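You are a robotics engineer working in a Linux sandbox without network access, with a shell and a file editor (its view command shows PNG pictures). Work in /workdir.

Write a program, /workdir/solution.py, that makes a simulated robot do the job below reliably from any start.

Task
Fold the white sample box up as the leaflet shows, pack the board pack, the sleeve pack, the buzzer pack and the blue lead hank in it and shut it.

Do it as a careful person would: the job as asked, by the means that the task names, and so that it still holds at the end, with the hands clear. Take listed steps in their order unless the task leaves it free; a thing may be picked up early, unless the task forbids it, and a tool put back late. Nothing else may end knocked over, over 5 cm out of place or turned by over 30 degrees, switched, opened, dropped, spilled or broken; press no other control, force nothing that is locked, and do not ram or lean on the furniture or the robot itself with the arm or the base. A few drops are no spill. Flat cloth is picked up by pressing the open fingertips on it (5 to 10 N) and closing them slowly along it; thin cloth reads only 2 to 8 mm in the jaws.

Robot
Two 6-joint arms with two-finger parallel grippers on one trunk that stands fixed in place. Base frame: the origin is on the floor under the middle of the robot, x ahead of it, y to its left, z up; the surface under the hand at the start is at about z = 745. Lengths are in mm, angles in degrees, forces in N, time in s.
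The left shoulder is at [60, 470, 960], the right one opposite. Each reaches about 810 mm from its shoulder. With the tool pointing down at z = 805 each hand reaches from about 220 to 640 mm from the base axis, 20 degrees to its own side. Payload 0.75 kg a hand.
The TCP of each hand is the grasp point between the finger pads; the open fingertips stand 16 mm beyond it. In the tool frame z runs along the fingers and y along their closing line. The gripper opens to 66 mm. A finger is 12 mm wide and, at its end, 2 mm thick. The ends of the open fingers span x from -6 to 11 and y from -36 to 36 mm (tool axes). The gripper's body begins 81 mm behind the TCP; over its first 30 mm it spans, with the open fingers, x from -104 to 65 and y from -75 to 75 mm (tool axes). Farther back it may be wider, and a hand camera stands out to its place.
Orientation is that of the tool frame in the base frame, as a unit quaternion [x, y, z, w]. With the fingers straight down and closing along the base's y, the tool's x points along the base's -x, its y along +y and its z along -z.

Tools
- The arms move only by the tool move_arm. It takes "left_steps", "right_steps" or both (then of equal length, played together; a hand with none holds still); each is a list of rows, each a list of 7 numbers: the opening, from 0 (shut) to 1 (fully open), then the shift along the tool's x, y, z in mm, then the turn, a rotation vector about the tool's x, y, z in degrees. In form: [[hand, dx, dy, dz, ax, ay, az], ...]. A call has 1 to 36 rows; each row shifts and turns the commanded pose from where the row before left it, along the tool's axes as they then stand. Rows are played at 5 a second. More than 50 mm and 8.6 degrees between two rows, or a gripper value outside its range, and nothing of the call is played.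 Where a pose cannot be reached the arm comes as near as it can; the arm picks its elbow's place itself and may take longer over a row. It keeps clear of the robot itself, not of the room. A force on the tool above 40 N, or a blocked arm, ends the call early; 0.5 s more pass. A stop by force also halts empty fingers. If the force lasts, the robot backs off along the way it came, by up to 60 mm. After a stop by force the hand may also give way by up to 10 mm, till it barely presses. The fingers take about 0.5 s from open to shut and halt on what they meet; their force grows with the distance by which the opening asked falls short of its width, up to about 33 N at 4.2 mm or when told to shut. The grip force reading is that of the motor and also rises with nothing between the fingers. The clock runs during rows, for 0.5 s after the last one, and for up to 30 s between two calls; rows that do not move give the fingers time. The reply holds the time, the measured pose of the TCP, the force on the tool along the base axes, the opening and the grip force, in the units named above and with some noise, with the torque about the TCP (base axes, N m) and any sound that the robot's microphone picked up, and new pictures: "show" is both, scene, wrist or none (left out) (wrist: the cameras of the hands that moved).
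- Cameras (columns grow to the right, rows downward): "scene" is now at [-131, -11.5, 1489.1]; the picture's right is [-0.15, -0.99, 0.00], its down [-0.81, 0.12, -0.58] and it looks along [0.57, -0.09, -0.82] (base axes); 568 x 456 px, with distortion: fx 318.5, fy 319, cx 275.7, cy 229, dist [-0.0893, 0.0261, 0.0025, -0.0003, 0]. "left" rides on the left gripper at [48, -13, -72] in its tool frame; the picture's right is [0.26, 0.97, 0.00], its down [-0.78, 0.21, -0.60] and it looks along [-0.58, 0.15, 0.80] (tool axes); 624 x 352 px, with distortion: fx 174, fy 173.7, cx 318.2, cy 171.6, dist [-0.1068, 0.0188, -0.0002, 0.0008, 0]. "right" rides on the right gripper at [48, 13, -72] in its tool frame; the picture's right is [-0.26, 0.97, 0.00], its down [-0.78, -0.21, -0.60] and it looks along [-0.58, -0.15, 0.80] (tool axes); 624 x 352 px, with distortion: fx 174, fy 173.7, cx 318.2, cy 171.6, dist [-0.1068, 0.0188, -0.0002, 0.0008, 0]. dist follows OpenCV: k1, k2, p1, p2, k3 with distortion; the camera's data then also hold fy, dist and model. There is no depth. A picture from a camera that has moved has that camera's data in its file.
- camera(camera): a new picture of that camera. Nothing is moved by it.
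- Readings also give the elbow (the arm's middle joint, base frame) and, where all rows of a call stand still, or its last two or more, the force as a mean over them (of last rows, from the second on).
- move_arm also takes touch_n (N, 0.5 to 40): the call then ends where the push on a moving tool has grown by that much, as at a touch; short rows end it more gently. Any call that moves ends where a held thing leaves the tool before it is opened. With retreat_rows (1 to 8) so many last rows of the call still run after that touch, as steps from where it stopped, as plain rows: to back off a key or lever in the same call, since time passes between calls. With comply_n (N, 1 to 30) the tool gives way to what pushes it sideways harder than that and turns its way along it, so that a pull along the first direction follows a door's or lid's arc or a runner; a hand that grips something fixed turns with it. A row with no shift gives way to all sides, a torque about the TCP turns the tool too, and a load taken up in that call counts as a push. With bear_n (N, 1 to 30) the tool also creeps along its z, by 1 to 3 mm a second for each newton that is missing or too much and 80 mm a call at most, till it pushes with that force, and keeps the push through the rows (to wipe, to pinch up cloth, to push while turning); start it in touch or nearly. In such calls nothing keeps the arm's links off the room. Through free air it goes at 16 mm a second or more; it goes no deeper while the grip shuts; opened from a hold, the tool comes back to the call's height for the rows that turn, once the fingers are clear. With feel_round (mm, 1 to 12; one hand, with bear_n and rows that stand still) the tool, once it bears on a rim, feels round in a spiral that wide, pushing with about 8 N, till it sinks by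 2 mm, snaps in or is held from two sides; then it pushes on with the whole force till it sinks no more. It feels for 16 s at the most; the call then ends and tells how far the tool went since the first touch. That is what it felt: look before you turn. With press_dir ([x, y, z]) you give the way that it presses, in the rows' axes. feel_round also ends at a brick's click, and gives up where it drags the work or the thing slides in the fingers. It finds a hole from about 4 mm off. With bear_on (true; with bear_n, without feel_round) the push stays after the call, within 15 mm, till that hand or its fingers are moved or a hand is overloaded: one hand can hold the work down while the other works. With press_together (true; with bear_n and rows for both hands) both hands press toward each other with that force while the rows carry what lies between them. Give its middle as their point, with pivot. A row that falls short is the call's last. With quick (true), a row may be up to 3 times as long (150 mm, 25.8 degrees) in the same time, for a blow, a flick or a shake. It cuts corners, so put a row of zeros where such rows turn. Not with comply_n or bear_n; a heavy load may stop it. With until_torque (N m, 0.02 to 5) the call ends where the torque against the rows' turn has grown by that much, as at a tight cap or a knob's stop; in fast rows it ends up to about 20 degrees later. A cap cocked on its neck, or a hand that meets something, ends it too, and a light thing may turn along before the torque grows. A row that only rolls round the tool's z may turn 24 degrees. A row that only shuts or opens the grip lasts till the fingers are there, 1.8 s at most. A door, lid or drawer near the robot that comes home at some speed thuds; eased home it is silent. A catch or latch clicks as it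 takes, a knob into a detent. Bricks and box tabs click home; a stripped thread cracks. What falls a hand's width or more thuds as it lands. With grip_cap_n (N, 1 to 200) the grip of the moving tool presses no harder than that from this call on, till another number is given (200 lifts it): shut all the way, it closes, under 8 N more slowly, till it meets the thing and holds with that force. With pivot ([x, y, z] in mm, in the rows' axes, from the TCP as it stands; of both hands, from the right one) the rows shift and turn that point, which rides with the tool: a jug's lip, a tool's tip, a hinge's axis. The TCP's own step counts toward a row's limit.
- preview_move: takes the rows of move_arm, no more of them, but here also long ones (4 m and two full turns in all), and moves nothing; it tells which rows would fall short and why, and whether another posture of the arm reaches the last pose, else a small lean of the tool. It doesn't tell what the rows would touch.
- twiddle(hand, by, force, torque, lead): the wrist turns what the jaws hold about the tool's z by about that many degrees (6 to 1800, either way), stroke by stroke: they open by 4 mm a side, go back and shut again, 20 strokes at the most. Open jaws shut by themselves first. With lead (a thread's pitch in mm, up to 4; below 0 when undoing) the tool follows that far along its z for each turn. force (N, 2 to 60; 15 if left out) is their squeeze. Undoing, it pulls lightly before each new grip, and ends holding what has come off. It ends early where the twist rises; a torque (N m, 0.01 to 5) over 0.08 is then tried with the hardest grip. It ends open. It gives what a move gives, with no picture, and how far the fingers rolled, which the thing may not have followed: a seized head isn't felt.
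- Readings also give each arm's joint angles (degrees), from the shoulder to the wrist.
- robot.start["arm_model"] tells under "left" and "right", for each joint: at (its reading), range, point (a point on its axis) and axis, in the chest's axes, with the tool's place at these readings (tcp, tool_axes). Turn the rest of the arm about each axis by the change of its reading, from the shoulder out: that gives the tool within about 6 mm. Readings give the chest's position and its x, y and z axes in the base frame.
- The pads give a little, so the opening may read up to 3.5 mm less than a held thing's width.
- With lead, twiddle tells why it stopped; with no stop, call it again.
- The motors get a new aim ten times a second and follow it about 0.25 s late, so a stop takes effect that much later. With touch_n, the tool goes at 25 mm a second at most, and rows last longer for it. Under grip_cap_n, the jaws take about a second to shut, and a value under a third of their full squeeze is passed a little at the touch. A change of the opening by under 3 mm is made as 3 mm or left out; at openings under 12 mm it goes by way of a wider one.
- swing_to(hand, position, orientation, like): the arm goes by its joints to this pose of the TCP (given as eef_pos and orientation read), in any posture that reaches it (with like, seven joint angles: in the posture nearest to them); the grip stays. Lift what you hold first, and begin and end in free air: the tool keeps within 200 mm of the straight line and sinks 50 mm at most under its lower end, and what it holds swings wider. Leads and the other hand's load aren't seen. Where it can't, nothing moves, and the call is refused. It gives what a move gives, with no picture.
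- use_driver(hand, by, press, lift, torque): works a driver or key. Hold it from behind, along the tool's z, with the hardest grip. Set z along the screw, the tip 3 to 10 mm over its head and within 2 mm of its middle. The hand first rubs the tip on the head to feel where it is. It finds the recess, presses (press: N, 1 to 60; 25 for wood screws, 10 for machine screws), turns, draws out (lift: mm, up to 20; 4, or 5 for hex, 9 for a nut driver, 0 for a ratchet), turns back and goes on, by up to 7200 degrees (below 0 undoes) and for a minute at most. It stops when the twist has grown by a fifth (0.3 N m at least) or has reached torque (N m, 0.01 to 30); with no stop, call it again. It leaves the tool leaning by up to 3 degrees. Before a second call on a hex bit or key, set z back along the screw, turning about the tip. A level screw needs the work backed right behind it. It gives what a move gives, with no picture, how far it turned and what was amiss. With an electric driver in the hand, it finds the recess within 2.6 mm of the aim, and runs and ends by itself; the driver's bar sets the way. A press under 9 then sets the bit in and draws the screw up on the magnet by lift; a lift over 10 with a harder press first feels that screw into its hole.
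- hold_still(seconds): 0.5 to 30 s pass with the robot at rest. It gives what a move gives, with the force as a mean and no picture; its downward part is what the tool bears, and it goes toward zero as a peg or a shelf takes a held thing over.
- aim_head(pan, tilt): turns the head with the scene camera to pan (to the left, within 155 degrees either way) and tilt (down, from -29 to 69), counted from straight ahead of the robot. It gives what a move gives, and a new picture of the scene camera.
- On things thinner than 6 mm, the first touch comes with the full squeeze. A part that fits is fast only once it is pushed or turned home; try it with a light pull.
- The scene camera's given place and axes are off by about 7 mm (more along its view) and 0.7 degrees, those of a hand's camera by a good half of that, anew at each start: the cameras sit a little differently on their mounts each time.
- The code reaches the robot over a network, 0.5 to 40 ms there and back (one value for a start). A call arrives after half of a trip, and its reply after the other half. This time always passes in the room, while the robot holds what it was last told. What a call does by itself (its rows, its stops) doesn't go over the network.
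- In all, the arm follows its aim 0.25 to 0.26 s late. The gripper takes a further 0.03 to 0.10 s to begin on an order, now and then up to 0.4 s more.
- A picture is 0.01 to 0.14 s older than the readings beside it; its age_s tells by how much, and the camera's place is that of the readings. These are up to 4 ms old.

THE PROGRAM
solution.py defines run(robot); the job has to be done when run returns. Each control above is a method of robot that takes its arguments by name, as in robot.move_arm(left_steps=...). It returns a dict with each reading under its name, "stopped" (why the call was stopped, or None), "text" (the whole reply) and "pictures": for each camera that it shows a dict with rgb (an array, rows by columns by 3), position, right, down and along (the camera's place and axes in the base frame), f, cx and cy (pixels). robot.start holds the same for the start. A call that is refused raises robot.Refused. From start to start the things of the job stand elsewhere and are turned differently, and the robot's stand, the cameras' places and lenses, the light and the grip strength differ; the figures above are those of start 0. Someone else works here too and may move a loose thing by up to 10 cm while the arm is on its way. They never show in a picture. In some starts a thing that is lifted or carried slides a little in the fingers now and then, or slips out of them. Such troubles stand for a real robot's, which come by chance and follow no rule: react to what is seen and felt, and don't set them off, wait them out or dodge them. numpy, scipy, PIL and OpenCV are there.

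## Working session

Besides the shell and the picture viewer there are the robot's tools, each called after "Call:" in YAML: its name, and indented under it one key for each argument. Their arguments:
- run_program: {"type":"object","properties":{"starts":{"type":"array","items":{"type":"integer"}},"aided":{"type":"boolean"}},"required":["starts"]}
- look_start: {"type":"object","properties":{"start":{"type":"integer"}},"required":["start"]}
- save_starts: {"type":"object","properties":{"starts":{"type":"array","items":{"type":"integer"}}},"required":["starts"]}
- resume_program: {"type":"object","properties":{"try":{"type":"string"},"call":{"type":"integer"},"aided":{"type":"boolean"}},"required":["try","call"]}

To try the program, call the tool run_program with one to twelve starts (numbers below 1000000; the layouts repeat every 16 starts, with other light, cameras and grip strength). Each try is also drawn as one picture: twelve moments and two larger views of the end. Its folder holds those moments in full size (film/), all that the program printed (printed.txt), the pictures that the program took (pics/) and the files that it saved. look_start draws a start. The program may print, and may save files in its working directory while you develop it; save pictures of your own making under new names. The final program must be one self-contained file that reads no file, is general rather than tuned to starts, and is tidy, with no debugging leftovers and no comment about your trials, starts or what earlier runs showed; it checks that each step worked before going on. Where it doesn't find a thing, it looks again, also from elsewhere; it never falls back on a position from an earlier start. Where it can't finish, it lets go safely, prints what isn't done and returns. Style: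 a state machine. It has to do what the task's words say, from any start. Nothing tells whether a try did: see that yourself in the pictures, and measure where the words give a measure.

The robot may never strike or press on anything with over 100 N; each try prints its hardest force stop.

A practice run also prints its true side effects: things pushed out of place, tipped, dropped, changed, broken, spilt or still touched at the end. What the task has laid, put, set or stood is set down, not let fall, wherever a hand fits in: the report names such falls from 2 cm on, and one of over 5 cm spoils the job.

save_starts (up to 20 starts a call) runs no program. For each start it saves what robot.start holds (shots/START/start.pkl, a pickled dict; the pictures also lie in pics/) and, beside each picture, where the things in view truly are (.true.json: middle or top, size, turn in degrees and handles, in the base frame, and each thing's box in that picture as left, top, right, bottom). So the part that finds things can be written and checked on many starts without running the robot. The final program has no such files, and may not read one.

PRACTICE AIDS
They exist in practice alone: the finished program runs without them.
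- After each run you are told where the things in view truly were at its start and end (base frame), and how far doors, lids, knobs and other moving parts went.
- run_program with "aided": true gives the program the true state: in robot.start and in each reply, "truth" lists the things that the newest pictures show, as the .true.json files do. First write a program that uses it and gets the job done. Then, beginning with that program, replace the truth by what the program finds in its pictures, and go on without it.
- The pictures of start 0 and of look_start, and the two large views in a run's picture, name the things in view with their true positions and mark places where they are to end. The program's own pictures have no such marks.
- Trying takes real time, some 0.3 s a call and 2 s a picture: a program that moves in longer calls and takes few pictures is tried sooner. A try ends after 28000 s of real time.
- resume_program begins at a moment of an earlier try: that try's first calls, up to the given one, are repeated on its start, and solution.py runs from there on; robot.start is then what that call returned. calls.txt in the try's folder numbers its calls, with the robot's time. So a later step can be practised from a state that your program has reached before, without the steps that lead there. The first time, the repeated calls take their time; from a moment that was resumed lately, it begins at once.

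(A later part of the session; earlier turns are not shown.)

```bash
cd /workdir && sed -n 1,330p src/e_job.py
```

```text
# ---------------------------------------------------------------- the job

STATES = {
    'survey': 'finding the box', 'calibrate': 'finding the box', 'clear': 'making room',
    'sides': 'sides up', 'square': 'sides up', 'ears': 'ears in', 'front': 'front wall up',
    'roll': 'inner wall into its slots', 'lock': 'inner wall into its slots', 'back': 'back wall up',
    'wings': 'wings in', 'flap': 'flap in', 'fill': 'packing', 'shut': 'lid shut', 'inspect': 'lid shut',
}
MOST_TRIES = 6
HALF = {-1: 'left', 1: 'right'}                     # the box's left half lies toward the robot
END = {-1: 'front', 1: 'back'}
STROKES = [(11, 17, 4), (13, 18, 6), (9, 17, 3), (15, 19, 8)]      # squeeze, push down, push inward (N)
BERTHS = {BOARD: (38, 30), SLEEVE: (-38, 30), BUZZER: (38, -25), HANK: (-37, -25)}


def angles_of(crease, *angles):
    """Guesses at a crease, after the one that it is as believed."""
    return [{}] + [{crease: angle} for angle in angles]


LOCKED = {'front': 89.6, 'top': 79, 'inner': 101}
FRONTS = [{}, LOCKED] + [dict(zip(LOCKED, shape)) for shape in ((0, 0, 0), (35, 0, 0), (50, 46, 52))]
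LIDS = [{}] + [{'back': back, 'lid': lid} for back, lid in ((0, 0), (20, 10), (37, 25), (60, 50), (80, 70), (89, 92))]
DOUBTS = {'front': FRONTS, 'roll': FRONTS, 'lock': FRONTS, 'back': LIDS, 'shut': LIDS, 'inspect': LIDS}


class Pinch:
    """The left hand astride the crease of side `s`, one fingertip on the floor and the other outside."""

    LENGTH = 51.5

    def __init__(self, bench, s):
        self.bench, self.arm, self.s = bench, bench.left, s
        self.lean = max((0.15, -0.15, 0.3, -0.3, 0.45, -0.45), key=lambda lean: min(40, self.free_roll(lean)))
        self.most = self.free_roll(self.lean)
        if self.most < 20:
            raise Trouble(f'the left arm does not reach the {HALF[s]} side')

    def free_roll(self, lean):
        """How far the hand can roll if it leans so along the crease."""
        self.lean = lean
        for roll in range(0, 56, 4):
            point, axes, _, _, tip = self.way(5, 0, roll, 3)
            if not self.arm.reaches(point, axes, tip) or self.arm.solve(point, axes, tip)[4] < rad(20):
                return roll - 4
        return 52

    def tip(self, gap):
        return V(6 * np.sign(self.lean), -self.s * gap / 2, 16)

    def way(self, inset, height, roll, gap, asked=None, down=0, inward=0):
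        """The hand rolled about its inner fingertip, which is `inset` from the crease."""
        axes = turn(-self.s * rad(roll) * EY) @ tool((0, -self.lean, -1), y=EX)
        point = self.s * (86.5 - inset), 10, CARD + height + 2 * np.sin(rad(max(0, roll)))
        return self.bench.box.way(point, axes, gap if asked is None else asked, (-self.s * inward, 0, -down),
                                  self.tip(gap))

    def follow(self, inset):
        """The box has gone with the inner fingertip."""
        belief = self.bench.belief
        shift = self.arm.where(self.tip(self.arm.opening)) - self.way(inset, 0, 0, 0).point
        belief.x[belief.at['place'][:2]] += shift[:2]

    def stroke(self, angle, squeeze, down, inward):
        """Pinch the side between its edge and the floor, and roll the hand to bend it up."""
        move, arm, way = self.bench.move, self.arm, self.way
        reach, rise = self.LENGTH * np.cos(angle), self.LENGTH * np.sin(angle)
        inset, asked = JAW - reach - 4, reach - 8
        move(arm, way(inset, 12, -2.6, JAW), Way(), free=True)
        move(arm, way(inset, 0, -2.6, JAW), way(inset, 0, -2.6, JAW, JAW, down),
             *[way(inset + 1, 0, -2.6, 62, asked, down, inward)] * 7, pace=4, grip_cap_n=squeeze)
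        inset = arm.opening - reach
        self.follow(inset)
        rolls = np.r_[-2, -1.2, 0, 2, np.linspace(5, self.most, 11)]
        across = np.minimum(self.LENGTH, inset * np.sin(rad(rolls)) + rise)
        gaps = inset * np.cos(rad(rolls)) + np.sqrt(self.LENGTH ** 2 - across ** 2)
        move(arm, *[way(inset + min(3, k / 4), 0, roll, gap, asked, down - max(0, k - 8) * 0.7, inward)
                    for k, (roll, gap) in enumerate(zip(rolls, gaps))], pace=8, swing=6.5)
        wide = min(JAW, arm.opening + 4)
        move(arm, way(inset, 1, self.most, wide), way(inset, 5, self.most, wide), way(6, 8, self.most - 7, JAW),
             way(6, 14, 10, JAW), pace=8, swing=6.5)

    def fold_over(self):
        """Shut the jaws on the side, which stands it up, and twist it inward and back."""
        move, arm, way = self.bench.move, self.arm, self.way
        move(arm, way(10, 12, -2, JAW), Way(), free=True)
        move(arm, way(10, 0, -2, JAW), way(10, 0, -2, JAW, JAW, 7), pace=4)
        move(arm, *[way(2 + 8 * gap / JAW, 0, 0, gap, gap - 3, 7) for gap in np.linspace(60, 3, 10)], *dwell(3),
             pace=8, grip_cap_n=25)
        if not 0.8 < arm.opening < 5:
            raise Trouble(f'the left hand missed the {HALF[self.s]} side')
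        self.follow(2)
        move(arm, way(2, 0, min(47, self.most), 3, 0, 7))
        self.bench.wait(4)
        move(arm, way(2, 0, 0, 3, 0, 4), way(2, 3, 0, 3, 0), grip_cap_n=200)


def leaning(angle):
    """Tool axes with the jaws closing across the front wall, and the fingers leant toward the lid."""
    return tool((0, np.sin(rad(angle)), -np.cos(rad(angle))), x=-EX)


class Job(Bench):
    """The job's states. Each gives the name of the next one, or raises Trouble and is begun anew."""

    def __init__(self, robot):
        super().__init__(robot)
        self.done, self.tries = set(), Counter()

    @property
    def work_x(self):
        return np.clip(self.table.near + 75, 378, 410)

    def survey(self):
        self.park(self.left, self.right)
        self.belief.suppose(self.belief.at['place'], (420, 150, 0), (30, 30, 0.2))
        self.belief.table = find_table(self.belief, self.overview(turns=180))
        return 'calibrate'

    def calibrate(self):
        self.belief.forget()
        self.overview(moved=0, turns=180)
        x, y = self.belief['place'][:2]
        x = np.clip(x, 340, self.table.foot - 200)
        for arm, target in ((self.left, V(x, np.clip(y, 100, 240), TABLE)),
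                            (self.right, V(x, np.clip(y - 130, -40, 60), TABLE))):
            self.calibrate_arm(arm, target)
            self.park(arm)
        self.locate('scene', moved=0)
        self.belief.freeze()
        return 'clear'

    def clear(self):
        """Move the packs off the part of the table where the box is folded."""
        for _ in range(8):
            self.spots.clear()
            self.find_packs(self.overview(), PACKS)
            for pack in self.loose:
                if pack not in self.spots:
                    self.seek(pack)
            strays = [pack for pack, spot in self.spots.items() if spot.point[1] > -160]
            if not strays:
                return 'sides'
            for pack in sorted(strays, key=lambda pack: norm(self.spots[pack].point - shoulder('right'))):
                self.pick(pack)
                self.put_aside(28)
            self.park(self.right)
        raise Trouble('the packs stay in the way')

    # ------------------------------------------------------------ the two sides

    def raise_side(self, s):
        """Bend a side up stroke by stroke, then grip it by its faces and fold it over. The grip stays."""
        side, height = HALF[s] + ' side', 70
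        for stroke in range(10):
            pinch, aimed = Pinch(self, s), self.box.origin
            self.travel(self.left, pinch.way(10, 55, 0, JAW), height=height)
            self.locate('left', 'scene', guesses=angles_of(side, 0, 15, 30, 50, 75))
            self.belief.bend(side, self.belief.angle(side))
            if norm(self.box.origin - aimed) > 20:
                continue
            if self.belief.angle(side) > 31:
                pinch.fold_over()
                return pinch
            pinch.stroke(rad(max(0, self.belief.angle(side))), *STROKES[stroke // 2 % len(STROKES)])
            height = 0
        raise Trouble(f'the {side} does not come up')

    def side_room(self, s):
        """How much room the hand has at a side, before the robot's stand or the leaflet."""
        x = self.box.point(s * 138, 10, 0)[0]
        return self.table.foot - 77 - x if s > 0 else x - max(247, self.table.near - 50)

    def sides(self):
        self.locate('scene')
        flat = sorted((s for s in HALF if HALF[s] + ' side' not in self.done), key=self.side_room, reverse=True)
        for s in flat:
            pinch = self.raise_side(s)
            if s == flat[-1]:
                x = self.work_x
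            else:
                x = max(self.table.near + 85, 392) if s > 0 else max(self.table.near + 75, min(385, self.table.foot - 215))
            self.carry(self.left, x, 200)
            self.move(self.left, pinch.way(24, 3, 0, 52), *dwell(3), pinch.way(24, 75, 0, 52), pace=15)
            side = HALF[s] + ' side'
            self.belief.bend(side, 75)
            self.locate('left', 'scene', guesses=angles_of(side, 55, 30))
            if self.belief.angle(side) < 50:
                raise Trouble(f'the {side} does not stay up')
            self.belief.bend(side, self.belief.angle(side), 3)
            self.done.add(side)
        return 'square'

    # ------------------------------------------------------------ holding the box

    def hold_side(self):
        """The left hand grips the side that faces the robot."""
        if self.holding.get(self.left) != 'side':
            self.approach(self.left, self.box.way((-88, 52, 74), tool((0, -.5, -1), x=EY), 44), self.headroom)
            self.move(self.left, self.box.way((-88, 28, 26)), pace=10)
            self.grip(self.left, 0.8, 5, 'the left side', grip_cap_n=200)
            self.move(self.left, self.box.way((-86.5, 28, 26)))
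            self.holding[self.left] = 'side'

    def at_front(self, pitch=0.0, height=20, opening=None):
        return self.panel('floor', pitch).way((0, -75.7, height), tool((.2, 0, -1), x=-EX), opening)

    def hold_front(self):
        """The left hand lets go, and the right hand grips the finished front wall."""
        self.release(self.left)
        if self.holding.get(self.right) != 'front':
            self.approach(self.right, self.at_front(height=80, opening=40))
            self.move(self.right, self.at_front(), pace=12)
            self.grip(self.right, 6, 12, 'the front wall', grip_cap_n=200)
            self.holding[self.right] = 'front'

    def pin(self):
        """The right hand presses the blank's front end on the table."""
        if self.holding.get(self.right) != 'end':
            self.bring(self.left, self.work_x, 200)
            self.approach(self.right, self.box.way((0, -195, 70), tool((.25, .8, -1), y=(1, -.2, 0)), 60))
            self.move(self.right, self.box.way((0, -180, 14)), Way(), free=True)
            self.move(self.right, self.box.way((0, -180, 5)), Way(push=-10 * EZ), pace=4)
            self.holding[self.right] = 'end'

    def release(self, arm):
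        """Let go of the box and draw the hand back along its fingers."""
        if self.holding.pop(arm, None):
            p, R = arm.pose(arm.goal.q)
            self.move(arm, *dwell(4, opening=max(30, arm.opening), push=0), Way(p - 55 * R[:, 2]), pace=14)

    def bring(self, arm, x, y):
        """Find the box, and slide it to a place unless it is about there."""
        self.locate('scene', 'left', 'right')
        if norm(self.box.origin[:2] - (x, y)) > 22 or abs(self.belief['place'][2]) > rad(7):
            (self.hold_side if arm is self.left else self.hold_front)()
            self.carry(arm, x, y)
            self.locate('scene', arm.hand)
        self.release(arm)

    @contextlib.contextmanager
    def tipped(self, pitch):
        """While the right hand tips the box forward, which raises the lid's end to the left hand."""
        ways = [self.at_front(angle) for angle in np.linspace(0, pitch, 7)]
        self.move(self.right, *ways)
        try:
            yield
        finally:
            self.release(self.left)
            if norm(self.right.pose(self.right.goal.q)[0] - ways[0].point) > 2:
                self.move(self.right, *ways[::-1])

    # ------------------------------------------------------------ squaring the sides, and the ears

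    def push_over(self, s):
        """Lay a side over inward with one fingertip and keep it there, so that it springs back to upright."""
        arm, tip, hardest = self.left, V(0, s * JAW / 2, 16), 14 if s > 0 else 11

        def way(angle, force=0.0, toward=None):
            a, b, lean = rad(angle), rad(toward or angle), rad(13.8) * np.clip((angle - 70) / 50, 0, 1)
            point = s * (86.5 + 36 * np.cos(a) + 1.5 * np.sin(a)), 10, 1.5 + 36 * np.sin(a) - 1.5 * np.cos(a)
            return self.box.way(point, tool((s * np.sin(lean), -.1, -np.cos(lean)), y=EX), JAW,
                                force * V(-s * np.sin(b), 0, np.cos(b)), tip)

        above = self.box.way((s * 112, 10, 75), tool((0, -.1, -1), y=EX), JAW, 0, tip)
        self.approach(arm, above, 75)
        self.move(arm, self.box.way((s * 122, 10, 55), tip=tip), self.box.way((s * 122, 10, 30), tip=tip), pace=12)
        self.move(arm, way(70), *[way(angle, angle / 35) for angle in range(80, 131, 10)], way(140, 5),
                  way(153, hardest - 4, 160), *[way(153, hardest, 165)] * 3, pace=6)
        self.wait(22)
        self.move(arm, *[way(angle) for angle in range(150, 79, -10)], above, pace=10)

    def square(self):
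        self.pin()
        for s in (1, -1):
            side, ears = HALF[s] + ' side', [f'{HALF[s]} {end} ear' for end in END.values()]
            for _ in range(3):
                if self.belief.angle(side) < 86:
                    self.push_over(s)
                    self.belief.bend(side, 90, 5)
                    for ear in ears:
                        self.belief.bend(ear, -28, 12)
                    self.locate('left', 'scene', moved=10)
            if self.belief.angle(side) < 84:
                raise Trouble(f'the {side} does not stay upright')
        return 'ears'

    def fold_ear(self, s, e):
        """Grip an ear by its faces, twist it well past square about its upright crease, and feel that it stays."""
        arm, ear = self.left, f'{HALF[s]} {END[e]} ear'

        def way(angle, height=28, opening=None):
            out = V(-s * np.sin(rad(angle)), e * np.cos(rad(angle)), 0)
            point = V(86.5 * s, 75.8 * e, height) + out * (37.5 + 5.5 * flip)
            return self.box.way(point, tool(-EZ, x=flip * out), opening)

        def felt(angle, height, opening):
            self.move(arm, way(angle, 62, opening), Way(), way(angle, height), *dwell(5, opening=0), pace=12, swing=8,
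                      grip_cap_n=200)
            if 0.8 < arm.opening < 5:
                return True
            self.move(arm, *dwell(3, opening=opening), way(angle, 75))
            return False

        for flip in (-1, 1):
            if arm.follows([way(angle) for angle in range(-15, 156, 10)]):
                break
        else:
            raise Trouble(f'the left arm does not reach the {ear}')
        self.approach(arm, way(-10, 75, 56), 75)
        start = next((angle for angle in (-10, 65) if felt(angle, 28, 56)), None)
        if start is None:
            raise Trouble(f'the left hand missed the {ear}')
        self.move(arm, *[way(angle) for angle in np.linspace(start, 147, 21)], swing=8)
        self.wait(12)
        self.belief.bend(ear, 87.5, 1.5)
        self.belief.bend(HALF[s] + ' side', 89.5, 1.5)
        self.move(arm, *[way(angle) for angle in np.linspace(147, 88, 9)], *dwell(3, opening=24), swing=8)
        if not felt(88, 40, 24):
            raise Trouble(f'the {ear} does not stay in')
        self.move(arm, *dwell(3, opening=20), way(88, 75))
        self.done.add(ear)

    def ears(self):
        self.pin()
        for e in (1, -1):
            for s in (1, -1):
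                if f'{HALF[s]} {END[e]} ear' not in self.done:
                    self.fold_ear(s, e)
```

```bash
cd /workdir && sed -n 330,620p src/e_job.py; cat dev/h.py; cat dev/stub.py; cat solution.py
```

```text
                    self.fold_ear(s, e)
        self.release(self.right)
        return 'front'

    # ------------------------------------------------------------ the front wall

    def see_front(self, expected):
        """How far up the front wall is."""
        self.locate('right', 'scene', guesses=[expected] + FRONTS[1:])
        return self.belief.angle('front')

    def front(self):
        """The left hand lifts the blank so that the right fingers get under its front end and push the wall up."""
        left, right = self.left, self.right
        if self.belief.angle('front') > 20:
            return 'roll'
        self.hold_side()
        self.carry(left, self.work_x, 130)
        self.approach(right, self.box.way((-10, -215, 60), leaning(40), 0))
        box, (p, R) = self.box, left.pose(left.goal.q)
        self.move(right, box.way((-10, -202, 14)), Way(), free=True)
        self.move(left, Way(p + 30 * EZ, turn(box.axes[:, 0] * rad(-5)) @ R), pace=8)
        self.move(right, box.way((-10, -182, 10)), pace=8)
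        self.play({right: right.line([box.way((-10, -170, 18)), box.way((-5, -150, 30))], pace=4),
                   left: left.line([Way(p, R)], pace=4)})
        if left.lag()[2] < -9:
            raise Trouble('the box has slid in the left hand')
        self.move(right, box.way((0, -125, 36)), box.way((10, -105, 40)), box.way((10, -83, 40), push=3 * EY),
                  box.way((10, -200, 40), push=0), box.way((10, -215, 95)), pace=8)
        if self.see_front({'front': 35}) < 20:
            raise Trouble('the front wall does not come up')
        return 'roll'

    def roll(self):
        """One finger keeps the front wall up while the other turns the inner wall over and down."""
        arm, front = self.right, self.belief.angle('front')
        if not 20 <= front < 80:
            return 'front' if front < 20 else 'lock'
        self.hold_side()
        self.carry(self.left, self.work_x, 25)
        self.approach(arm, self.box.way((10, -205, 95), leaning(40), 0), 95)
        box, self.heard = self.box, ''

        def way(angle, radius, lean, opening, force=4):
            a = rad(angle)
            normal = V(0, np.cos(a), -np.sin(a))
            point = V(10, -76 + radius * np.sin(a), 52 + radius * np.cos(a)) - 4.5 * normal
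            return box.way(point, leaning(lean), opening, force * normal, V(0, opening / 2, 16))

        if self.belief.angle('top') + self.belief.angle('inner') < 50:
            # The fingertips keep to the inner wall's face, since they would catch in a crease.
            sweep = [(130, front - 11)] + [(80, angle) for angle in np.linspace(front - 11, 86, 6)]
            self.move(arm, *[box.way((10, -79 - r * np.cos(rad(a)), r * np.sin(rad(a)))) for r, a in sweep], pace=10)
            self.move(arm, way(15, 31, 40, 0), way(35, 36, 30, 0), way(60, 36, 20, 20),
                      way(75, 36, 12, 40), way(90, 36, 8, 50), pace=8)
        else:
            self.move(arm, *[box.way((10, y, z), leaning(lean), JAW, tip=V(0, -JAW / 2, 16)) for y, z, lean in
                             ((-190, 60, 50), (-140, 30, 55), (-110, 28, 55), (-83, 36, 45), (-83, 40, 20))], pace=10)
        self.move(arm, way(105, 36, 4, 50, 5), way(120, 36, 0, 47, 6), way(135, 36, 0, 40, 7), pace=8)
        self.move(arm, way(150, 36, 0, 30, 5), way(165, 36, 0, 20, 2), box.way((10, -75.8, 26), None, 0, 0), pace=8)
        self.slide_home(10)
        return 'lock'

    def slide_home(self, x):
        """Pinch both walls together, then slide down them with a light grip, which draws the tabs into their slots."""
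        arm, box = self.right, self.box
        self.move(arm, *dwell(5, opening=0), grip_cap_n=200)
        for squeeze, height in ((10, 20), (14, 14), (18, 8)):
            if 6 < arm.opening < 12 and self.heard.count('click') < 2:
                self.move(arm, *dwell(3), grip_cap_n=squeeze)
                self.move(arm, box.way((x, -75.8, height), push=-squeeze * EZ), *dwell(8), pace=3)
        self.move(arm, Way(push=0), *dwell(4, opening=25), box.way((x, -75.8, 95)), grip_cap_n=200)
        if self.see_front(LOCKED) < 80:
            raise Trouble('the inner wall does not stay down')

    def lock(self):
        """Unless both tabs have clicked, slide the inner wall home over each."""
        for x in (-40, 40):
            if self.heard.count('click') < 2:
                self.hold_side()
                self.approach(self.right, self.box.way((x, -75.8, 80), leaning(0), 36), guesses=FRONTS)
                if self.belief.angle('front') < 80:
                    return 'roll'
                self.move(self.right, self.box.way((x, -75.8, 26)), pace=12)
                self.slide_home(x)
        for name, angle in LOCKED.items():
            self.belief.bend(name, angle)
        return 'back'

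    # ------------------------------------------------------------ the back wall, the wings and the flap

    def at_flap(self, off=0.0, pitch=0.0, opening=None, push=0.0, **angles):
        return self.panel('flap', pitch, angles).way((0, 296 + off, 0), tool(-EY, x=-EX), opening, -push * EY)

    def back(self):
        """The left hand takes the lid by its flap and raises it with the back wall."""
        left, right, back, lid = self.left, self.right, self.belief.angle('back') - 2, self.belief.angle('lid') - 1
        if back > 30:
            return 'wings'
        self.hold_front()
        self.carry(right, 389, 25)
        pitch = np.clip(27 - back - lid, 0, 30)
        self.travel(left, self.at_flap(55, pitch, JAW, back=back, lid=lid), max(140, self.headroom))
        with self.tipped(pitch):
            self.move(left, self.at_flap(0, pitch, back=back, lid=lid))
            self.holding[left] = 'flap'
            self.grip(left, 0.8, 5, 'the flap', 6)
            stages = [(pitch * max(0, 1 - 2 * k), back + (88 - back) * k, lid + (8 - lid) * min(1, 3 * k))
                      for k in np.linspace(0, 1, 22)]
            self.play({left: left.line([self.at_flap(0, pitch, back=back, lid=lid) for pitch, back, lid in stages], 30, 7),
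                       right: right.line([self.at_front(pitch) for pitch, _, _ in stages], 30, 7)})
            self.wait(15)
            self.move(left, self.at_flap(back=88, lid=16), pace=8)
            self.move(left, *[self.at_flap(push=10 * np.sin(np.pi * k), back=88 - 50 * k, lid=16 + 44 * k)
                              for k in np.linspace(0, 1, 12)])
            self.wait(4)
            self.move(left, *[self.at_flap(back=38, lid=60 - 35 * k) for k in np.linspace(0, 1, 8)], pace=30)
        self.belief.bend('back', 37)
        self.belief.bend('lid', 25)
        self.locate('scene', 'left', guesses=LIDS[:3])
        if self.belief.angle('back') < 30:
            raise Trouble('the back wall does not stay up')
        return 'wings'

    def fold_wing(self, s):
        """Grip a wing from the lid's end and twist it well past square."""
        arm, wing = self.left, HALF[s] + ' wing'
        fingers = V(-s * np.sin(rad(20)), -np.cos(rad(20)), 0)

        def way(angle, off=0.0, opening=None):
            frame = self.panel(wing, pitch, {wing: angle})
            return frame.way(V(s * 113, 242, 0) - off * fingers, tool(fingers, x=-s * EX), opening)

        self.carry(self.right, *((365, 30, 18) if s > 0 else (389, 30, -5)))
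        self.locate('scene', 'right', guesses=angles_of(wing, 45, 88))
        start, pitch = self.belief.angle(wing), np.clip(74 - self.belief.angle('back') - self.belief.angle('lid'), 0, 30)
        self.travel(arm, way(start, 50, JAW), 240)
        with self.tipped(pitch):
            self.move(arm, way(start))
            self.holding[arm] = wing
            self.grip(arm, 0.8, 5, 'the ' + wing, 6)
            self.move(arm, *[way(angle) for angle in np.linspace(start, 155, 22)], swing=8)
            self.wait(15)
            self.move(arm, *[way(angle) for angle in np.linspace(155, 90, 9)], swing=8)
        self.belief.bend(wing, 88)
        self.locate('scene', 'left', guesses=angles_of(wing, 30, 0))
        if self.belief.angle(wing) < 75:
            raise Trouble(f'the {wing} does not stay in')
        self.belief.bend(wing, 87.5, 1.5)
        self.done.add(wing)

    def wings(self):
        self.hold_front()
        for s in (1, -1):
            if HALF[s] + ' wing' not in self.done:
                self.fold_wing(s)
        return 'flap'

    def flap(self):
        arm = self.left
        self.hold_front()
        self.carry(self.right, 389, 30, -5)
        self.locate('scene', 'right', guesses=angles_of('flap', 25, 53))
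        back, start = self.belief.angle('back'), self.belief.angle('flap')
        if start > 40:
            return 'fill'
        self.travel(arm, self.at_flap(52, opening=JAW), 250)
        self.move(arm, self.at_flap(2))
        self.holding[arm] = 'flap'
        self.grip(arm, 0.8, 5, 'the flap', 6)
        for relaxed, stages in ((start, np.linspace(0, 1, 16)), (55, np.linspace(1, 0, 9))):
            self.move(arm, *[self.at_flap(2, back=back + (16 - back) * k, flap=relaxed + (110 - relaxed) * k)
                             for k in stages], swing=8)
        self.release(arm)
        self.belief.bend('flap', 53)
        self.locate('scene', 'left', guesses=angles_of('flap', 0))
        if self.belief.angle('flap') < 35:
            raise Trouble('the flap does not stay in')
        return 'fill'

    # ------------------------------------------------------------ packing and shutting

    def berth(self, pack):
        """The place on the box's floor that is nearest to a pack's own and clear of the packs already there."""
        places = grid((-39, -27), (40, 32), 1)[..., :2].reshape(-1, 2)
        room = np.full(len(places), 8.0)
        for other, spot in self.packed.items():
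            size = np.abs(rz(spot.yaw)[:2, :2]) @ (other.length, other.width) + (pack.length, pack.width)
            room = np.minimum(room, (np.abs(places - spot.point[:2]) - size / 2 - (0, 4)).max(1))
        return self.box.point(*places[np.argmax(room - 0.2 * norm(places - BERTHS[pack], axis=1))], CARD)

    def note_packed(self, pack, spot):
        self.packed[pack] = Spot(self.box.local(spot.point), spot.yaw - self.belief['place'][2])
        self.spots.pop(pack, None)

    def stow(self, pack):
        """Set a pack down in its berth, after seeing that the box is still there, and look that it lies in it."""
        self.pick(pack)
        self.done.add(pack)
        for _ in range(3):
            aimed = self.berth(pack)
            self.hover(aimed, self.belief['place'][2], 63)
            self.locate('right', 'scene')
            if norm(self.berth(pack) - aimed) < 12:
                self.set_down(self.berth(pack), self.belief['place'][2], 71)
                spot = self.find_inside(pack)
                if spot:
                    return self.note_packed(pack, spot)
                break
        raise Trouble(f'the {pack.name} is not seen in the box')

    def fallen_in(self, pack):
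        """Where a pack that was lost on its way lies in the box, or None."""
        for x in (50, -20):
            self.travel(self.right, self.box.way((x, -5, 100), DOWN, JAW), 100)
            spot = self.find_inside(pack)
            if spot:
                return spot
        return None

    def fill(self):
        """Stow the packs. One that has fallen into the box is taken up again, unless that keeps failing."""
        self.bring(self.right, self.work_x, -10)
        self.park(self.left, height=self.headroom)
        for pack in self.loose:
            spot = pack in self.done and self.fallen_in(pack)
            if spot and self.tries['fill'] > 3:
                self.note_packed(pack, spot)
                continue
            if spot:
                self.spots[pack] = spot
            self.stow(pack)
        return 'shut'

    def behind_lid(self, back, lid, on_lid=0.0, on_wall=0.0, off=0.0):
        """The left hand's way with one fingertip behind the back wall and the other behind the lid."""
        box, angles = self.box, {'back': back, 'lid': lid}
        wall, top = self.panel('back', angles=angles), self.panel('lid', angles=angles)
        low = box.local(wall.point(0, 111, -CARD / 2))
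        high = min((box.local(top.point(0, y, -CARD / 2)) for y in np.arange(170, 200, 0.5)),
                   key=lambda point: abs(norm(point - low) - JAW))
        axes = leaning(max(28, deg(np.arctan2(low[1] - high[1], high[2] - low[2]))) - 90)
        return box.way(high + axes[:, 1] * JAW / 2 - off * axes[:, 2], axes, JAW,
                       on_lid * top.axes[:, 2] @ box.axes - on_wall * EY)

    def astride(self, upper, lower, forward=0.0, down=0.0):
        """The right hand's way with one fingertip on the lid and the other before the flap."""
        upper, lower = V(0, *upper), V(0, *lower)
        gap = upper - lower
        return self.box.way((upper + lower) / 2, leaning(deg(np.arctan2(gap[2], gap[1]))), min(JAW, norm(gap)),
                            (0, forward, -down))

    def shut(self):
        """The left hand brings the lid over, the right hand tucks the flap in and presses the lid down."""
        left, right, astride, behind = self.left, self.right, self.astride, self.behind_lid
        self.bring(right, self.work_x, -10)
        self.approach(right, self.box.way((0, -110, 75), leaning(45), 0), 75)
        self.move(right, self.box.way((0, -90, 38)), self.box.way((0, -82, 38)), pace=10)
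        self.locate('scene', 'right', moved=3)
        box, back, lid = self.box, self.belief.angle('back'), self.belief.angle('lid')
        start = behind(back, lid, off=70)
        self.travel(left, start._replace(point=start.point + 60 * box.axes[:, 1]), 240)
        self.move(left, start, behind(back, lid, off=5), free=True)
        self.move(left, *[behind(back + (90 - back) * k, lid + (35 - lid) * k, 2 * k) for k in np.linspace(0, 1, 12)],
                  *[behind(90, 35 + 31 * k, 3, 1.5 * (1 - k)) for k in np.linspace(0, 1, 10)])
        for name, angle in (('back', 90), ('lid', 66)):
            self.belief.bend(name, angle)
        self.move(right, box.way((0, -130, 42)), box.way((0, -135, 140), leaning(20)), astride((-38, 145), (-104, 145)),
                  astride((-38, 106), (-103, 95), 0, 1), pace=15)
        self.move(left, box.way((0, 85, 80), leaning(-45), JAW, 0), box.way((0, 100, 75), opening=0), Way(),
                  box.way((0, 90, 46)), box.way((0, 77, 46)), pace=8)
        self.move(right, astride((-35, 106), (-92, 95), 0, .5), astride((-33, 106), (-82, 92), 0, .5),
                  astride((-30, 106), (-74, 88), .5, .5), astride((-28, 106), (-66, 84), 1, .5),
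                  astride((-28, 106), (-62, 81), 1.5, .5), pace=4)
        self.move(right, astride((-31, 96), (-63, 71), 1.5, 1), astride((-34, 84), (-66, 59), 1.5, 1), pace=4)
        self.move(right, astride((-36, 76), (-76, 60), 0, 1.5), astride((-40, 70), (-86, 64), 0, 2),
                  astride((-42, 54), (-88, 60), 0, 3), pace=4)
        self.wait(25)
        self.move(left, box.way((0, 140, 70)), pace=10)
        self.move(right, Way(push=0), box.way((0, -100, 120)), pace=10)
        for name, angle in (('back', 89), ('lid', 92), ('flap', 88)):
            self.belief.bend(name, angle)
        return 'inspect'

    def inspect(self):
        self.park(self.left, self.right)
        self.wait(10)
        self.overview(guesses=LIDS)
        if self.belief.angle('back') + self.belief.angle('lid') < 174:
            return 'shut'
        return 'finished'
# dev harness: executes src/*, adds logging, checkpoints and dry runs
import sys,pickle,glob,json,os,time,traceback,types
sys.path.insert(0,'/workdir/dev'); sys.path.insert(0,'/workdir')
for _f in sorted(glob.glob('/workdir/src/*.py')):
    if not _f.endswith('z_run.py'): _src=globals().get('_src','')+open(_f).read()
_src+=open('/workdir/src/z_run.py').read()
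open('/tmp/all.py','w').write(_src); exec(compile(_src,'/tmp/all.py','exec'))
from mont import mont
np.set_printoptions(precision=1,suppress=True,linewidth=220)
TN={'left side':'ls','right side':'rs','left front ear':'lfe','right front ear':'rfe','left back ear':'lbe','right back ear':'rbe','front':'fw','top':'top','inner':'in','back':'bw','lid':'lid','left wing':'lw','right wing':'rw','flap':'flap'}
def cname(k): return {'front wall':'front','wall top':'top','inner wall':'inner','back wall':'back'}.get(k,k.replace('lid wing','wing').replace('lid flap','flap'))
LOG=[None]
def log(*a):
    if LOG[0] is None: print(*a)
    else: print(*a,file=LOG[0],flush=True)
class Spy:
    """wraps robot: counts calls, keeps the truth"""
    def __init__(s,robot): s._r=robot; s.start=robot.start; s.n=0; s.truth={}; s.Refused=robot.Refused; s.t=0; s.fresh=set(); s.took(robot.start)
    def took(s,r):
        s.last=r; s.t=r.get('time',s.t); s.fresh=set()
        for t in r.get('truth',[]) or []:
            k=cname(t['name'].replace('white sample box','').strip() or 'box'); s.truth[k]=t; s.fresh.add(k)
        if r.get('heard'): log('   HEARD',s.n,r['heard'])
        return r
    def __getattr__(s,k):
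        f=getattr(s._r,k)
        def g(**a):
            r=f(**a); s.n+=1; return s.took(r)
        return g
def truebox(spy):
    G={'right side':(86.5,0),'left side':(-86.5,0),'back':(0,79),'front':(0,-79),'box':(0,0)}; T=spy.truth
    ks=[k for k in G if k in spy.fresh]
    if len(ks)<3: return None
    A=np.array([G[k] for k in ks],float); B=np.array([T[k].get('pivot',T[k]['centre'])[:2] for k in ks])
    a=(A-A.mean(0))@[1,1j]; b=(B-B.mean(0))@[1,1j]; y=np.angle((b*a.conj()).sum())
    return np.r_[B.mean(0)-rz(y)[:2,:2]@A.mean(0),y]
def overlay(b,v,x=None,sc=2,full=False):
    x=b.x if x is None else x
    im=cv2.resize(v.rgb[...,::-1],None,fx=sc,fy=sc,interpolation=cv2.INTER_CUBIC)
    c=b.contour(v,x)
    P=lambda p:tuple(int(round(a*sc+(sc-1)/2)) for a in p)
    if full:
        for p in v.project(b.camera(v,x),b.rim(x)): cv2.circle(im,P(p),0,(255,0,0),-1)
    if len(c.pick):
        off,found=b.find_edges(v,c,2.5)
        for p,o,f,sh in zip(c.uv,off,found,c.shade): cv2.circle(im,P(p),1,((200,200,0) if sh else (0,200,0)) if f and abs(o)<1.2 else (255,0,255) if sh else (0,0,255),-1)
    return im
def loadview(f,q=None):
    c=json.load(open(f[:-3]+'json')); c['rgb']=cv2.imread(f)[...,::-1].copy(); return View(f.split('_')[-1][:-4],c,q)
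def records(path):
    with open(path,'rb') as fh:
        try:
            while 1: yield pickle.load(fh)
        except EOFError: pass
def setb(b,r):
    if 'belief' in r:
        d=copy.deepcopy(r['belief']); vars(b).update(d)
        if 'backdrop' in d: b.table=Table(d['backdrop'][0]-4,r.get('vars',{}).get('right_edge',-400),d['backdrop'][1]+4,-100); del b.backdrop
        else: b.table=Table(*d['table'])
        return
    old=['box','creases','scene mount','scene glare',None,'left joints','left mount','left glare','right joints','right mount','right glare']; n=0; I=[];O=[]
    for k in old:
        m=6 if k is None else len(b.at[k])
        if k: I+=list(b.at[k]); O+=range(n,n+m)
        n+=m
    b.x[I]=r['x'][O]; b.cov[np.ix_(I,I)]=r['cov'][np.ix_(O,O)]; b.backdrop=r['backdrop']; b.calibrated=b.cov[b.at['left mount'][0],b.at['left mount'][0]]<1e-6; b.adopt(Fit(b.x,b.cov,0,0))
    for k in CREASES:
        i=b.crease(k)
        if b.cov[i,i]>1e-7: b.creep[i]=rad(4 if 'ear' in k else 1)
        elif 'ear' in k and b.angle(k): b.creep[i]=rad(1.5)
def rundir(r): return r if os.path.isdir(r) else sorted(glob.glob(f'/workdir/runs/{r}*'))[-1]
def views(run):
    """(picture number, view, belief before it, truth) of a run"""
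    d=rundir(run); out={}
    for r in records(d+'/views.pkl'):
        b=Belief(); setb(b,r); v=View(r['name'],{**r['pic'],'rgb':cv2.imdecode(r['png'],1)},r['q']); v.rec=r; out[r['n']]=(v,b,r['truth'])
    return out
BYNAME={p.name:p for p in PACKS}
def site():
    fr=[f for f in traceback.extract_stack() if f.filename.endswith('all.py') and f.name not in('move','play','travel','look','sight','locate','grip','wait','approach','see_front','overview','call','<listcomp>','<genexpr>','run')]
    return f'{fr[-1].name}:{fr[-1].lineno}' if fr else 'exp'
_best=best_spot; LASTSPOT=[]
def best_spot(scores,least,points,base,taken):
    LASTSPOT[:]=_best(scores,-1,points,base,taken),np.max(scores); return _best(scores,least,points,base,taken)
def _logged(fn):
    def g(belief,view,pack,*a,**k):
        r=fn(belief,view,pack,*a,**k); t=SPY[0].truth.get(pack.name) if SPY else None; sp,score=LASTSPOT
        if SPY: log(f'    {pack.name[:6]} {fn.__name__[5:]} {score:.2f} {"at" if r else "NONE"}',sp.point[:2],round(deg(sp.yaw)),*(('err',(sp.point-t['centre'])[:2],round((deg(sp.yaw)-t['yaw']+90)%180-90),'tilt',t['tilt'],'z',t['centre'][2]) if t and pack.name in SPY[0].fresh else ()))
        return r
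    return g
find_on_table,find_in_box=_logged(find_on_table),_logged(find_in_box)
SPY=[]; WATCH=[]; ARGS=[]
class Dev(Job):
    def __init__(s,robot):
        super().__init__(Spy(robot)); SPY[:]=[s.robot]
    def play(s,plans,**k):
        try: super().play(plans,**k)
        finally:
            for a in plans: log(f'[{s.robot.n}] {site()} {a.hand[0]}',s.box.local(a.where(a.goal.tip)),'lag',a.lag()@s.box.axes,'o',a.opening,'F',round(norm(s.robot.last[a.hand+'_contact_force'])),s.watch())
    def watch(s):
        r=s.robot; t=truebox(r); ks=[k for k in WATCH if k in r.truth]
        return ' '.join(f"{TN[k]}{'' if k in r.fresh else '?'}={r.truth[k]['now']:.0f}" for k in ks if abs(r.truth[k]['now'])>.5)
    def look(s,name,aim=None):
        v=super().look(name,aim); r=s.robot; b=s.belief; pic={k:x for k,x in r.last['pictures'][name].items() if k!='rgb'}
        with open('views.pkl','ab') as f: pickle.dump(dict(n=r.n,name=name,pic=pic,png=cv2.imencode('.png',v.rgb)[1],q=v.q,belief={**vars(b),'table':tuple(b.table)},truth={k:r.truth[k] for k in r.fresh},site=site(),args=ARGS[-1] if ARGS else None,held=bool(s.holding),all=r.truth),f)
        return v
    def report(s,tag):
        r,b=s.robot,s.belief; t=truebox(r); P=V(1,1,180/np.pi)
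        log(f'[{r.n}] {site()} {tag}',b['place']*P,*(('err',(b['place']-t)*P) if t is not None else ()),
            ' '.join(f"{TN[k]}={b.angle(k):.0f}/{r.truth[k]['now']:.0f}" for k in CREASES if k in r.truth and (abs(r.truth[k]['now']-b.angle(k))>3.5 or b.cov[b.crease(k),b.crease(k)]>rad(1.5)**2 or k in WATCH and b.angle(k))))
    def sight(s,camera,**k):
        ARGS.append(k); v=super().sight(camera,**k); ARGS.clear(); s.report(f'SEE {camera} {FITS[-1] if v else ("FAIL",TRIED[-4:])}'); return v
    def calibrate_arm(s,arm,target):
        n=len(FITS)
        try: super().calibrate_arm(arm,target)
        finally: b=s.belief; s.report(f'CAL {FITS[n:]} {deg(b[arm.hand+" joints"])} {b[arm.hand+" mount"][:3]} z {b["box"][3]:.1f} glare {b[arm.hand+" glare"]}')
    def peek(s,*cams):
        for c in cams or ('scene',): s.look(c); s.report('peek')
    def save(s,state):
        r=s.robot.hold_still(seconds=.5)
        d={k:v for k,v in vars(s).items() if k not in('note','robot','belief','arms','left','right','packed','spots','holding','load','done')}
        st=dict(state=state,key=(r['time'],*r['left_eef_pos'],*r['right_eef_pos']),belief={**vars(s.belief),'table':tuple(s.belief.table)},n=s.robot.n,truth=s.robot.truth,vars=d,
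                packed={p.name:tuple(v) for p,v in s.packed.items()},done=[getattr(k,'name',k) for k in s.done],spots={p.name:tuple(v) for p,v in s.spots.items()},holding={a.hand:v for a,v in s.holding.items()},
                arms={h:dict(goal=tuple(a.goal),lean=a.lean,command=a.command,doubt=a.doubt) for h,a in s.arms.items()})
        with open('ck2.pkl','ab') as f: pickle.dump(st,f)
        log(f'== {state}: call {s.robot.n} t={r["time"]:.0f}')
    def load_(s,st):
        setb(s.belief,st); s.robot.n=st['n']; s.robot.truth={**st['truth'],**s.robot.truth}; vars(s).update(st['vars'])
        s.packed={BYNAME[n]:Spot(*v) if len(v)==2 else Spot(v,0.) for n,v in st.get('packed',{}).items()}; s.done={BYNAME.get(k,k) for k in st.get('done',s.done)}; s.spots={BYNAME[n]:Spot(*v[:2]) for n,v in st['spots'].items()}; s.holding={s.arms[h]:v for h,v in st['holding'].items()}
        for h,a in s.arms.items():
            d=st['arms'][h]; a.goal=Step(*d['goal']); a.lean,a.command,a.doubt=d['lean'],d['command'],d['doubt']
        return st['state']
    def restore(s):
        r=s.robot.start
        if r['time']==0: return 'survey'
        key=V(r['time'],*r['left_eef_pos'],*r['right_eef_pos'])
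        for f in sorted(glob.glob('/workdir/runs/*/ck2.pkl'))[::-1]:
            for st in records(f):
                d=np.abs(V(*st['key'])-key)
                if d[0]<.06 and d[1:].max()<.8: return s.load_(st)
        raise SystemExit('no checkpoint')
FITS,TRIED=[],[]
_adopt,_fit=Belief.adopt,Belief.fit
def _a(s,f): FITS.append((f.good,f.bad)); _adopt(s,f)
def _f(s,*a,**k): f=_fit(s,*a,**k); TRIED.append((f.good,f.bad)); return f
Belief.adopt,Belief.fit=_a,_f
def drive(robot,stop='finished',first=None,troubles=2,cls=None):
    LOG[0]=open('log.txt','w'); j=(cls or Dev)(robot); state=j.restore(); state=first or state; t0=time.time(); n=[0]
    def note(state,e):
        m=f'TROUBLE in {state} call {j.robot.n}: {e} '+str([t.lineno for t in traceback.extract_tb(e.__traceback__) if t.filename.endswith('all.py')][1:]); log(m); print(m); n[0]+=1
        j.peek('scene','left','right')
    j.note=note
    while state not in (stop,'finished') and j.tries[state]<MOST_TRIES and n[0]<=troubles:
        try: state=j.step(state)
        except Exception: log(traceback.format_exc()); print(traceback.format_exc(-2)); break
        j.save(state)
    print('ended at',state,'t',round(j.robot.t),'calls',j.robot.n,'real',round(time.time()-t0))
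    return j

def ticket():
    import fcntl
    with open('/tmp/ticket','a+') as f:
        fcntl.flock(f,fcntl.LOCK_EX); f.seek(0); n=len(f.read()); f.write('x'); return n
def faulty(plan):
    """plan: 'state.function.k.fraction[d]' items; the k-th move of that function in that state is cut short (d: its load is dropped)"""
    F={}
    for w in plan.split():
        st,fn,k,fr=w.split('.'); F[st,fn,int(k)]=int(fr.rstrip('d'))/100,fr.endswith('d')
    class Faulty(Dev):
        seen=Counter(); now=[None]
        def step(s,state): s.now[0]=state; return super().step(state)
        def play(s,plans,**k):
            key=s.now[0],site().split(':')[0]; s.seen[key]+=1; f=F.pop((*key,s.seen[key]),None)
            if not f: return super().play(plans,**k)
            k.pop('free',None); super().play({a:st[:max(1,int(len(st)*f[0]))] for a,st in plans.items()},**k)
            if f[1]:
                a=s.right; super().play({a:a.line(dwell(4,opening=a.opening+14)+dwell(4,opening=0))})
            for a in s.arms.values(): a.halt(settled=True)
            raise Trouble(f'FAULT {key[1]}.{s.seen[key]}')
    print('plan',plan); return Faulty
import sys; sys.path.insert(0,'/workdir/dev')
from h import *
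WATCH[:]=['left side','right side','front','back','lid','flap','left wing','right wing']
def run(robot): drive(robot,troubles=3)
import sys; sys.path.insert(0,'/workdir/dev')
from h import *
WATCH[:]=['front','top','inner','back','lid','flap','left wing','right wing']
PLANS=['front.front.4.50 back.back.4.50 fill.hover.1.97d shut.shut.5.70',
'roll.roll.2.70 wings.fold_wing.4.50 fill.hover.2.60d shut.shut.7.50',
'roll.roll.3.60 flap.flap.4.50 fill.hover.4.97d shut.shut.8.70',
'roll.roll.4.60 back.back.6.50 fill.hover.3.75d shut.shut.9.70',
'front.front.6.30 wings.fold_wing.9.80 fill.hover.1.25d shut.shut.10.70',
'ears.fold_ear.2.60 back.back.5.50 fill.set_down.1.50 shut.shut.6.80',
'ears.fold_ear.6.90 front.front.5.60 back.back.4.85 shut.shut.5.30',
'roll.roll.3.90 wings.fold_wing.4.85 flap.flap.4.90 shut.shut.8.30']
def run(robot): drive(robot,troubles=9,cls=faulty(PLANS[ticket()%len(PLANS)]))
```

```bash
cd /workdir && ls runs | tail -70 | tr '\n' ' '; echo; grep -l "slipped" runs/*/log.txt runs/*/printed.txt 2>/dev/null; ls runs/059*/ | head -30
```

```text
029_start9 030_start9 031_start9 032_start9 033_start9 034_start9 035_start9 036_start9 037_start9 038_start9 039_start9 040_start9 041_start9 042_start9 043_start0 043_start2 044_start2 045_start2 046_start2 047_start2 048_start2 049_start2 050_start2 051_start2 053_start0 053_start1 053_start3 053_start5 054_start0 054_start1 054_start3 054_start4 054_start5 054_start6 054_start7 054_start8 055_start10 055_start11 055_start12 055_start13 055_start14 055_start15 055_start19 055_start2 055_start20 055_start21 055_start22 055_start9 056_start2 057_start12 058_start16 058_start17 058_start18 058_start23 058_start24 058_start25 058_start26 058_start28 058_start35 058_start36 058_start37 058_start38 059_start18 059_start25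 059_start27 059_start28 059_start29 059_start30 059_start31 059_start39 
runs/059_start18/:
calls.txt
ck2.pkl
film
film.png
log.txt
pics
printed.txt
solution.py
views.pkl

runs/059_start25/:
calls.txt
ck2.pkl
film
film.png
log.txt
pics
printed.txt
solution.py
views.pkl

runs/059_start27/:
calls.txt
ck2.pkl
film
film.png
log.txt
pics
printed.txt
```

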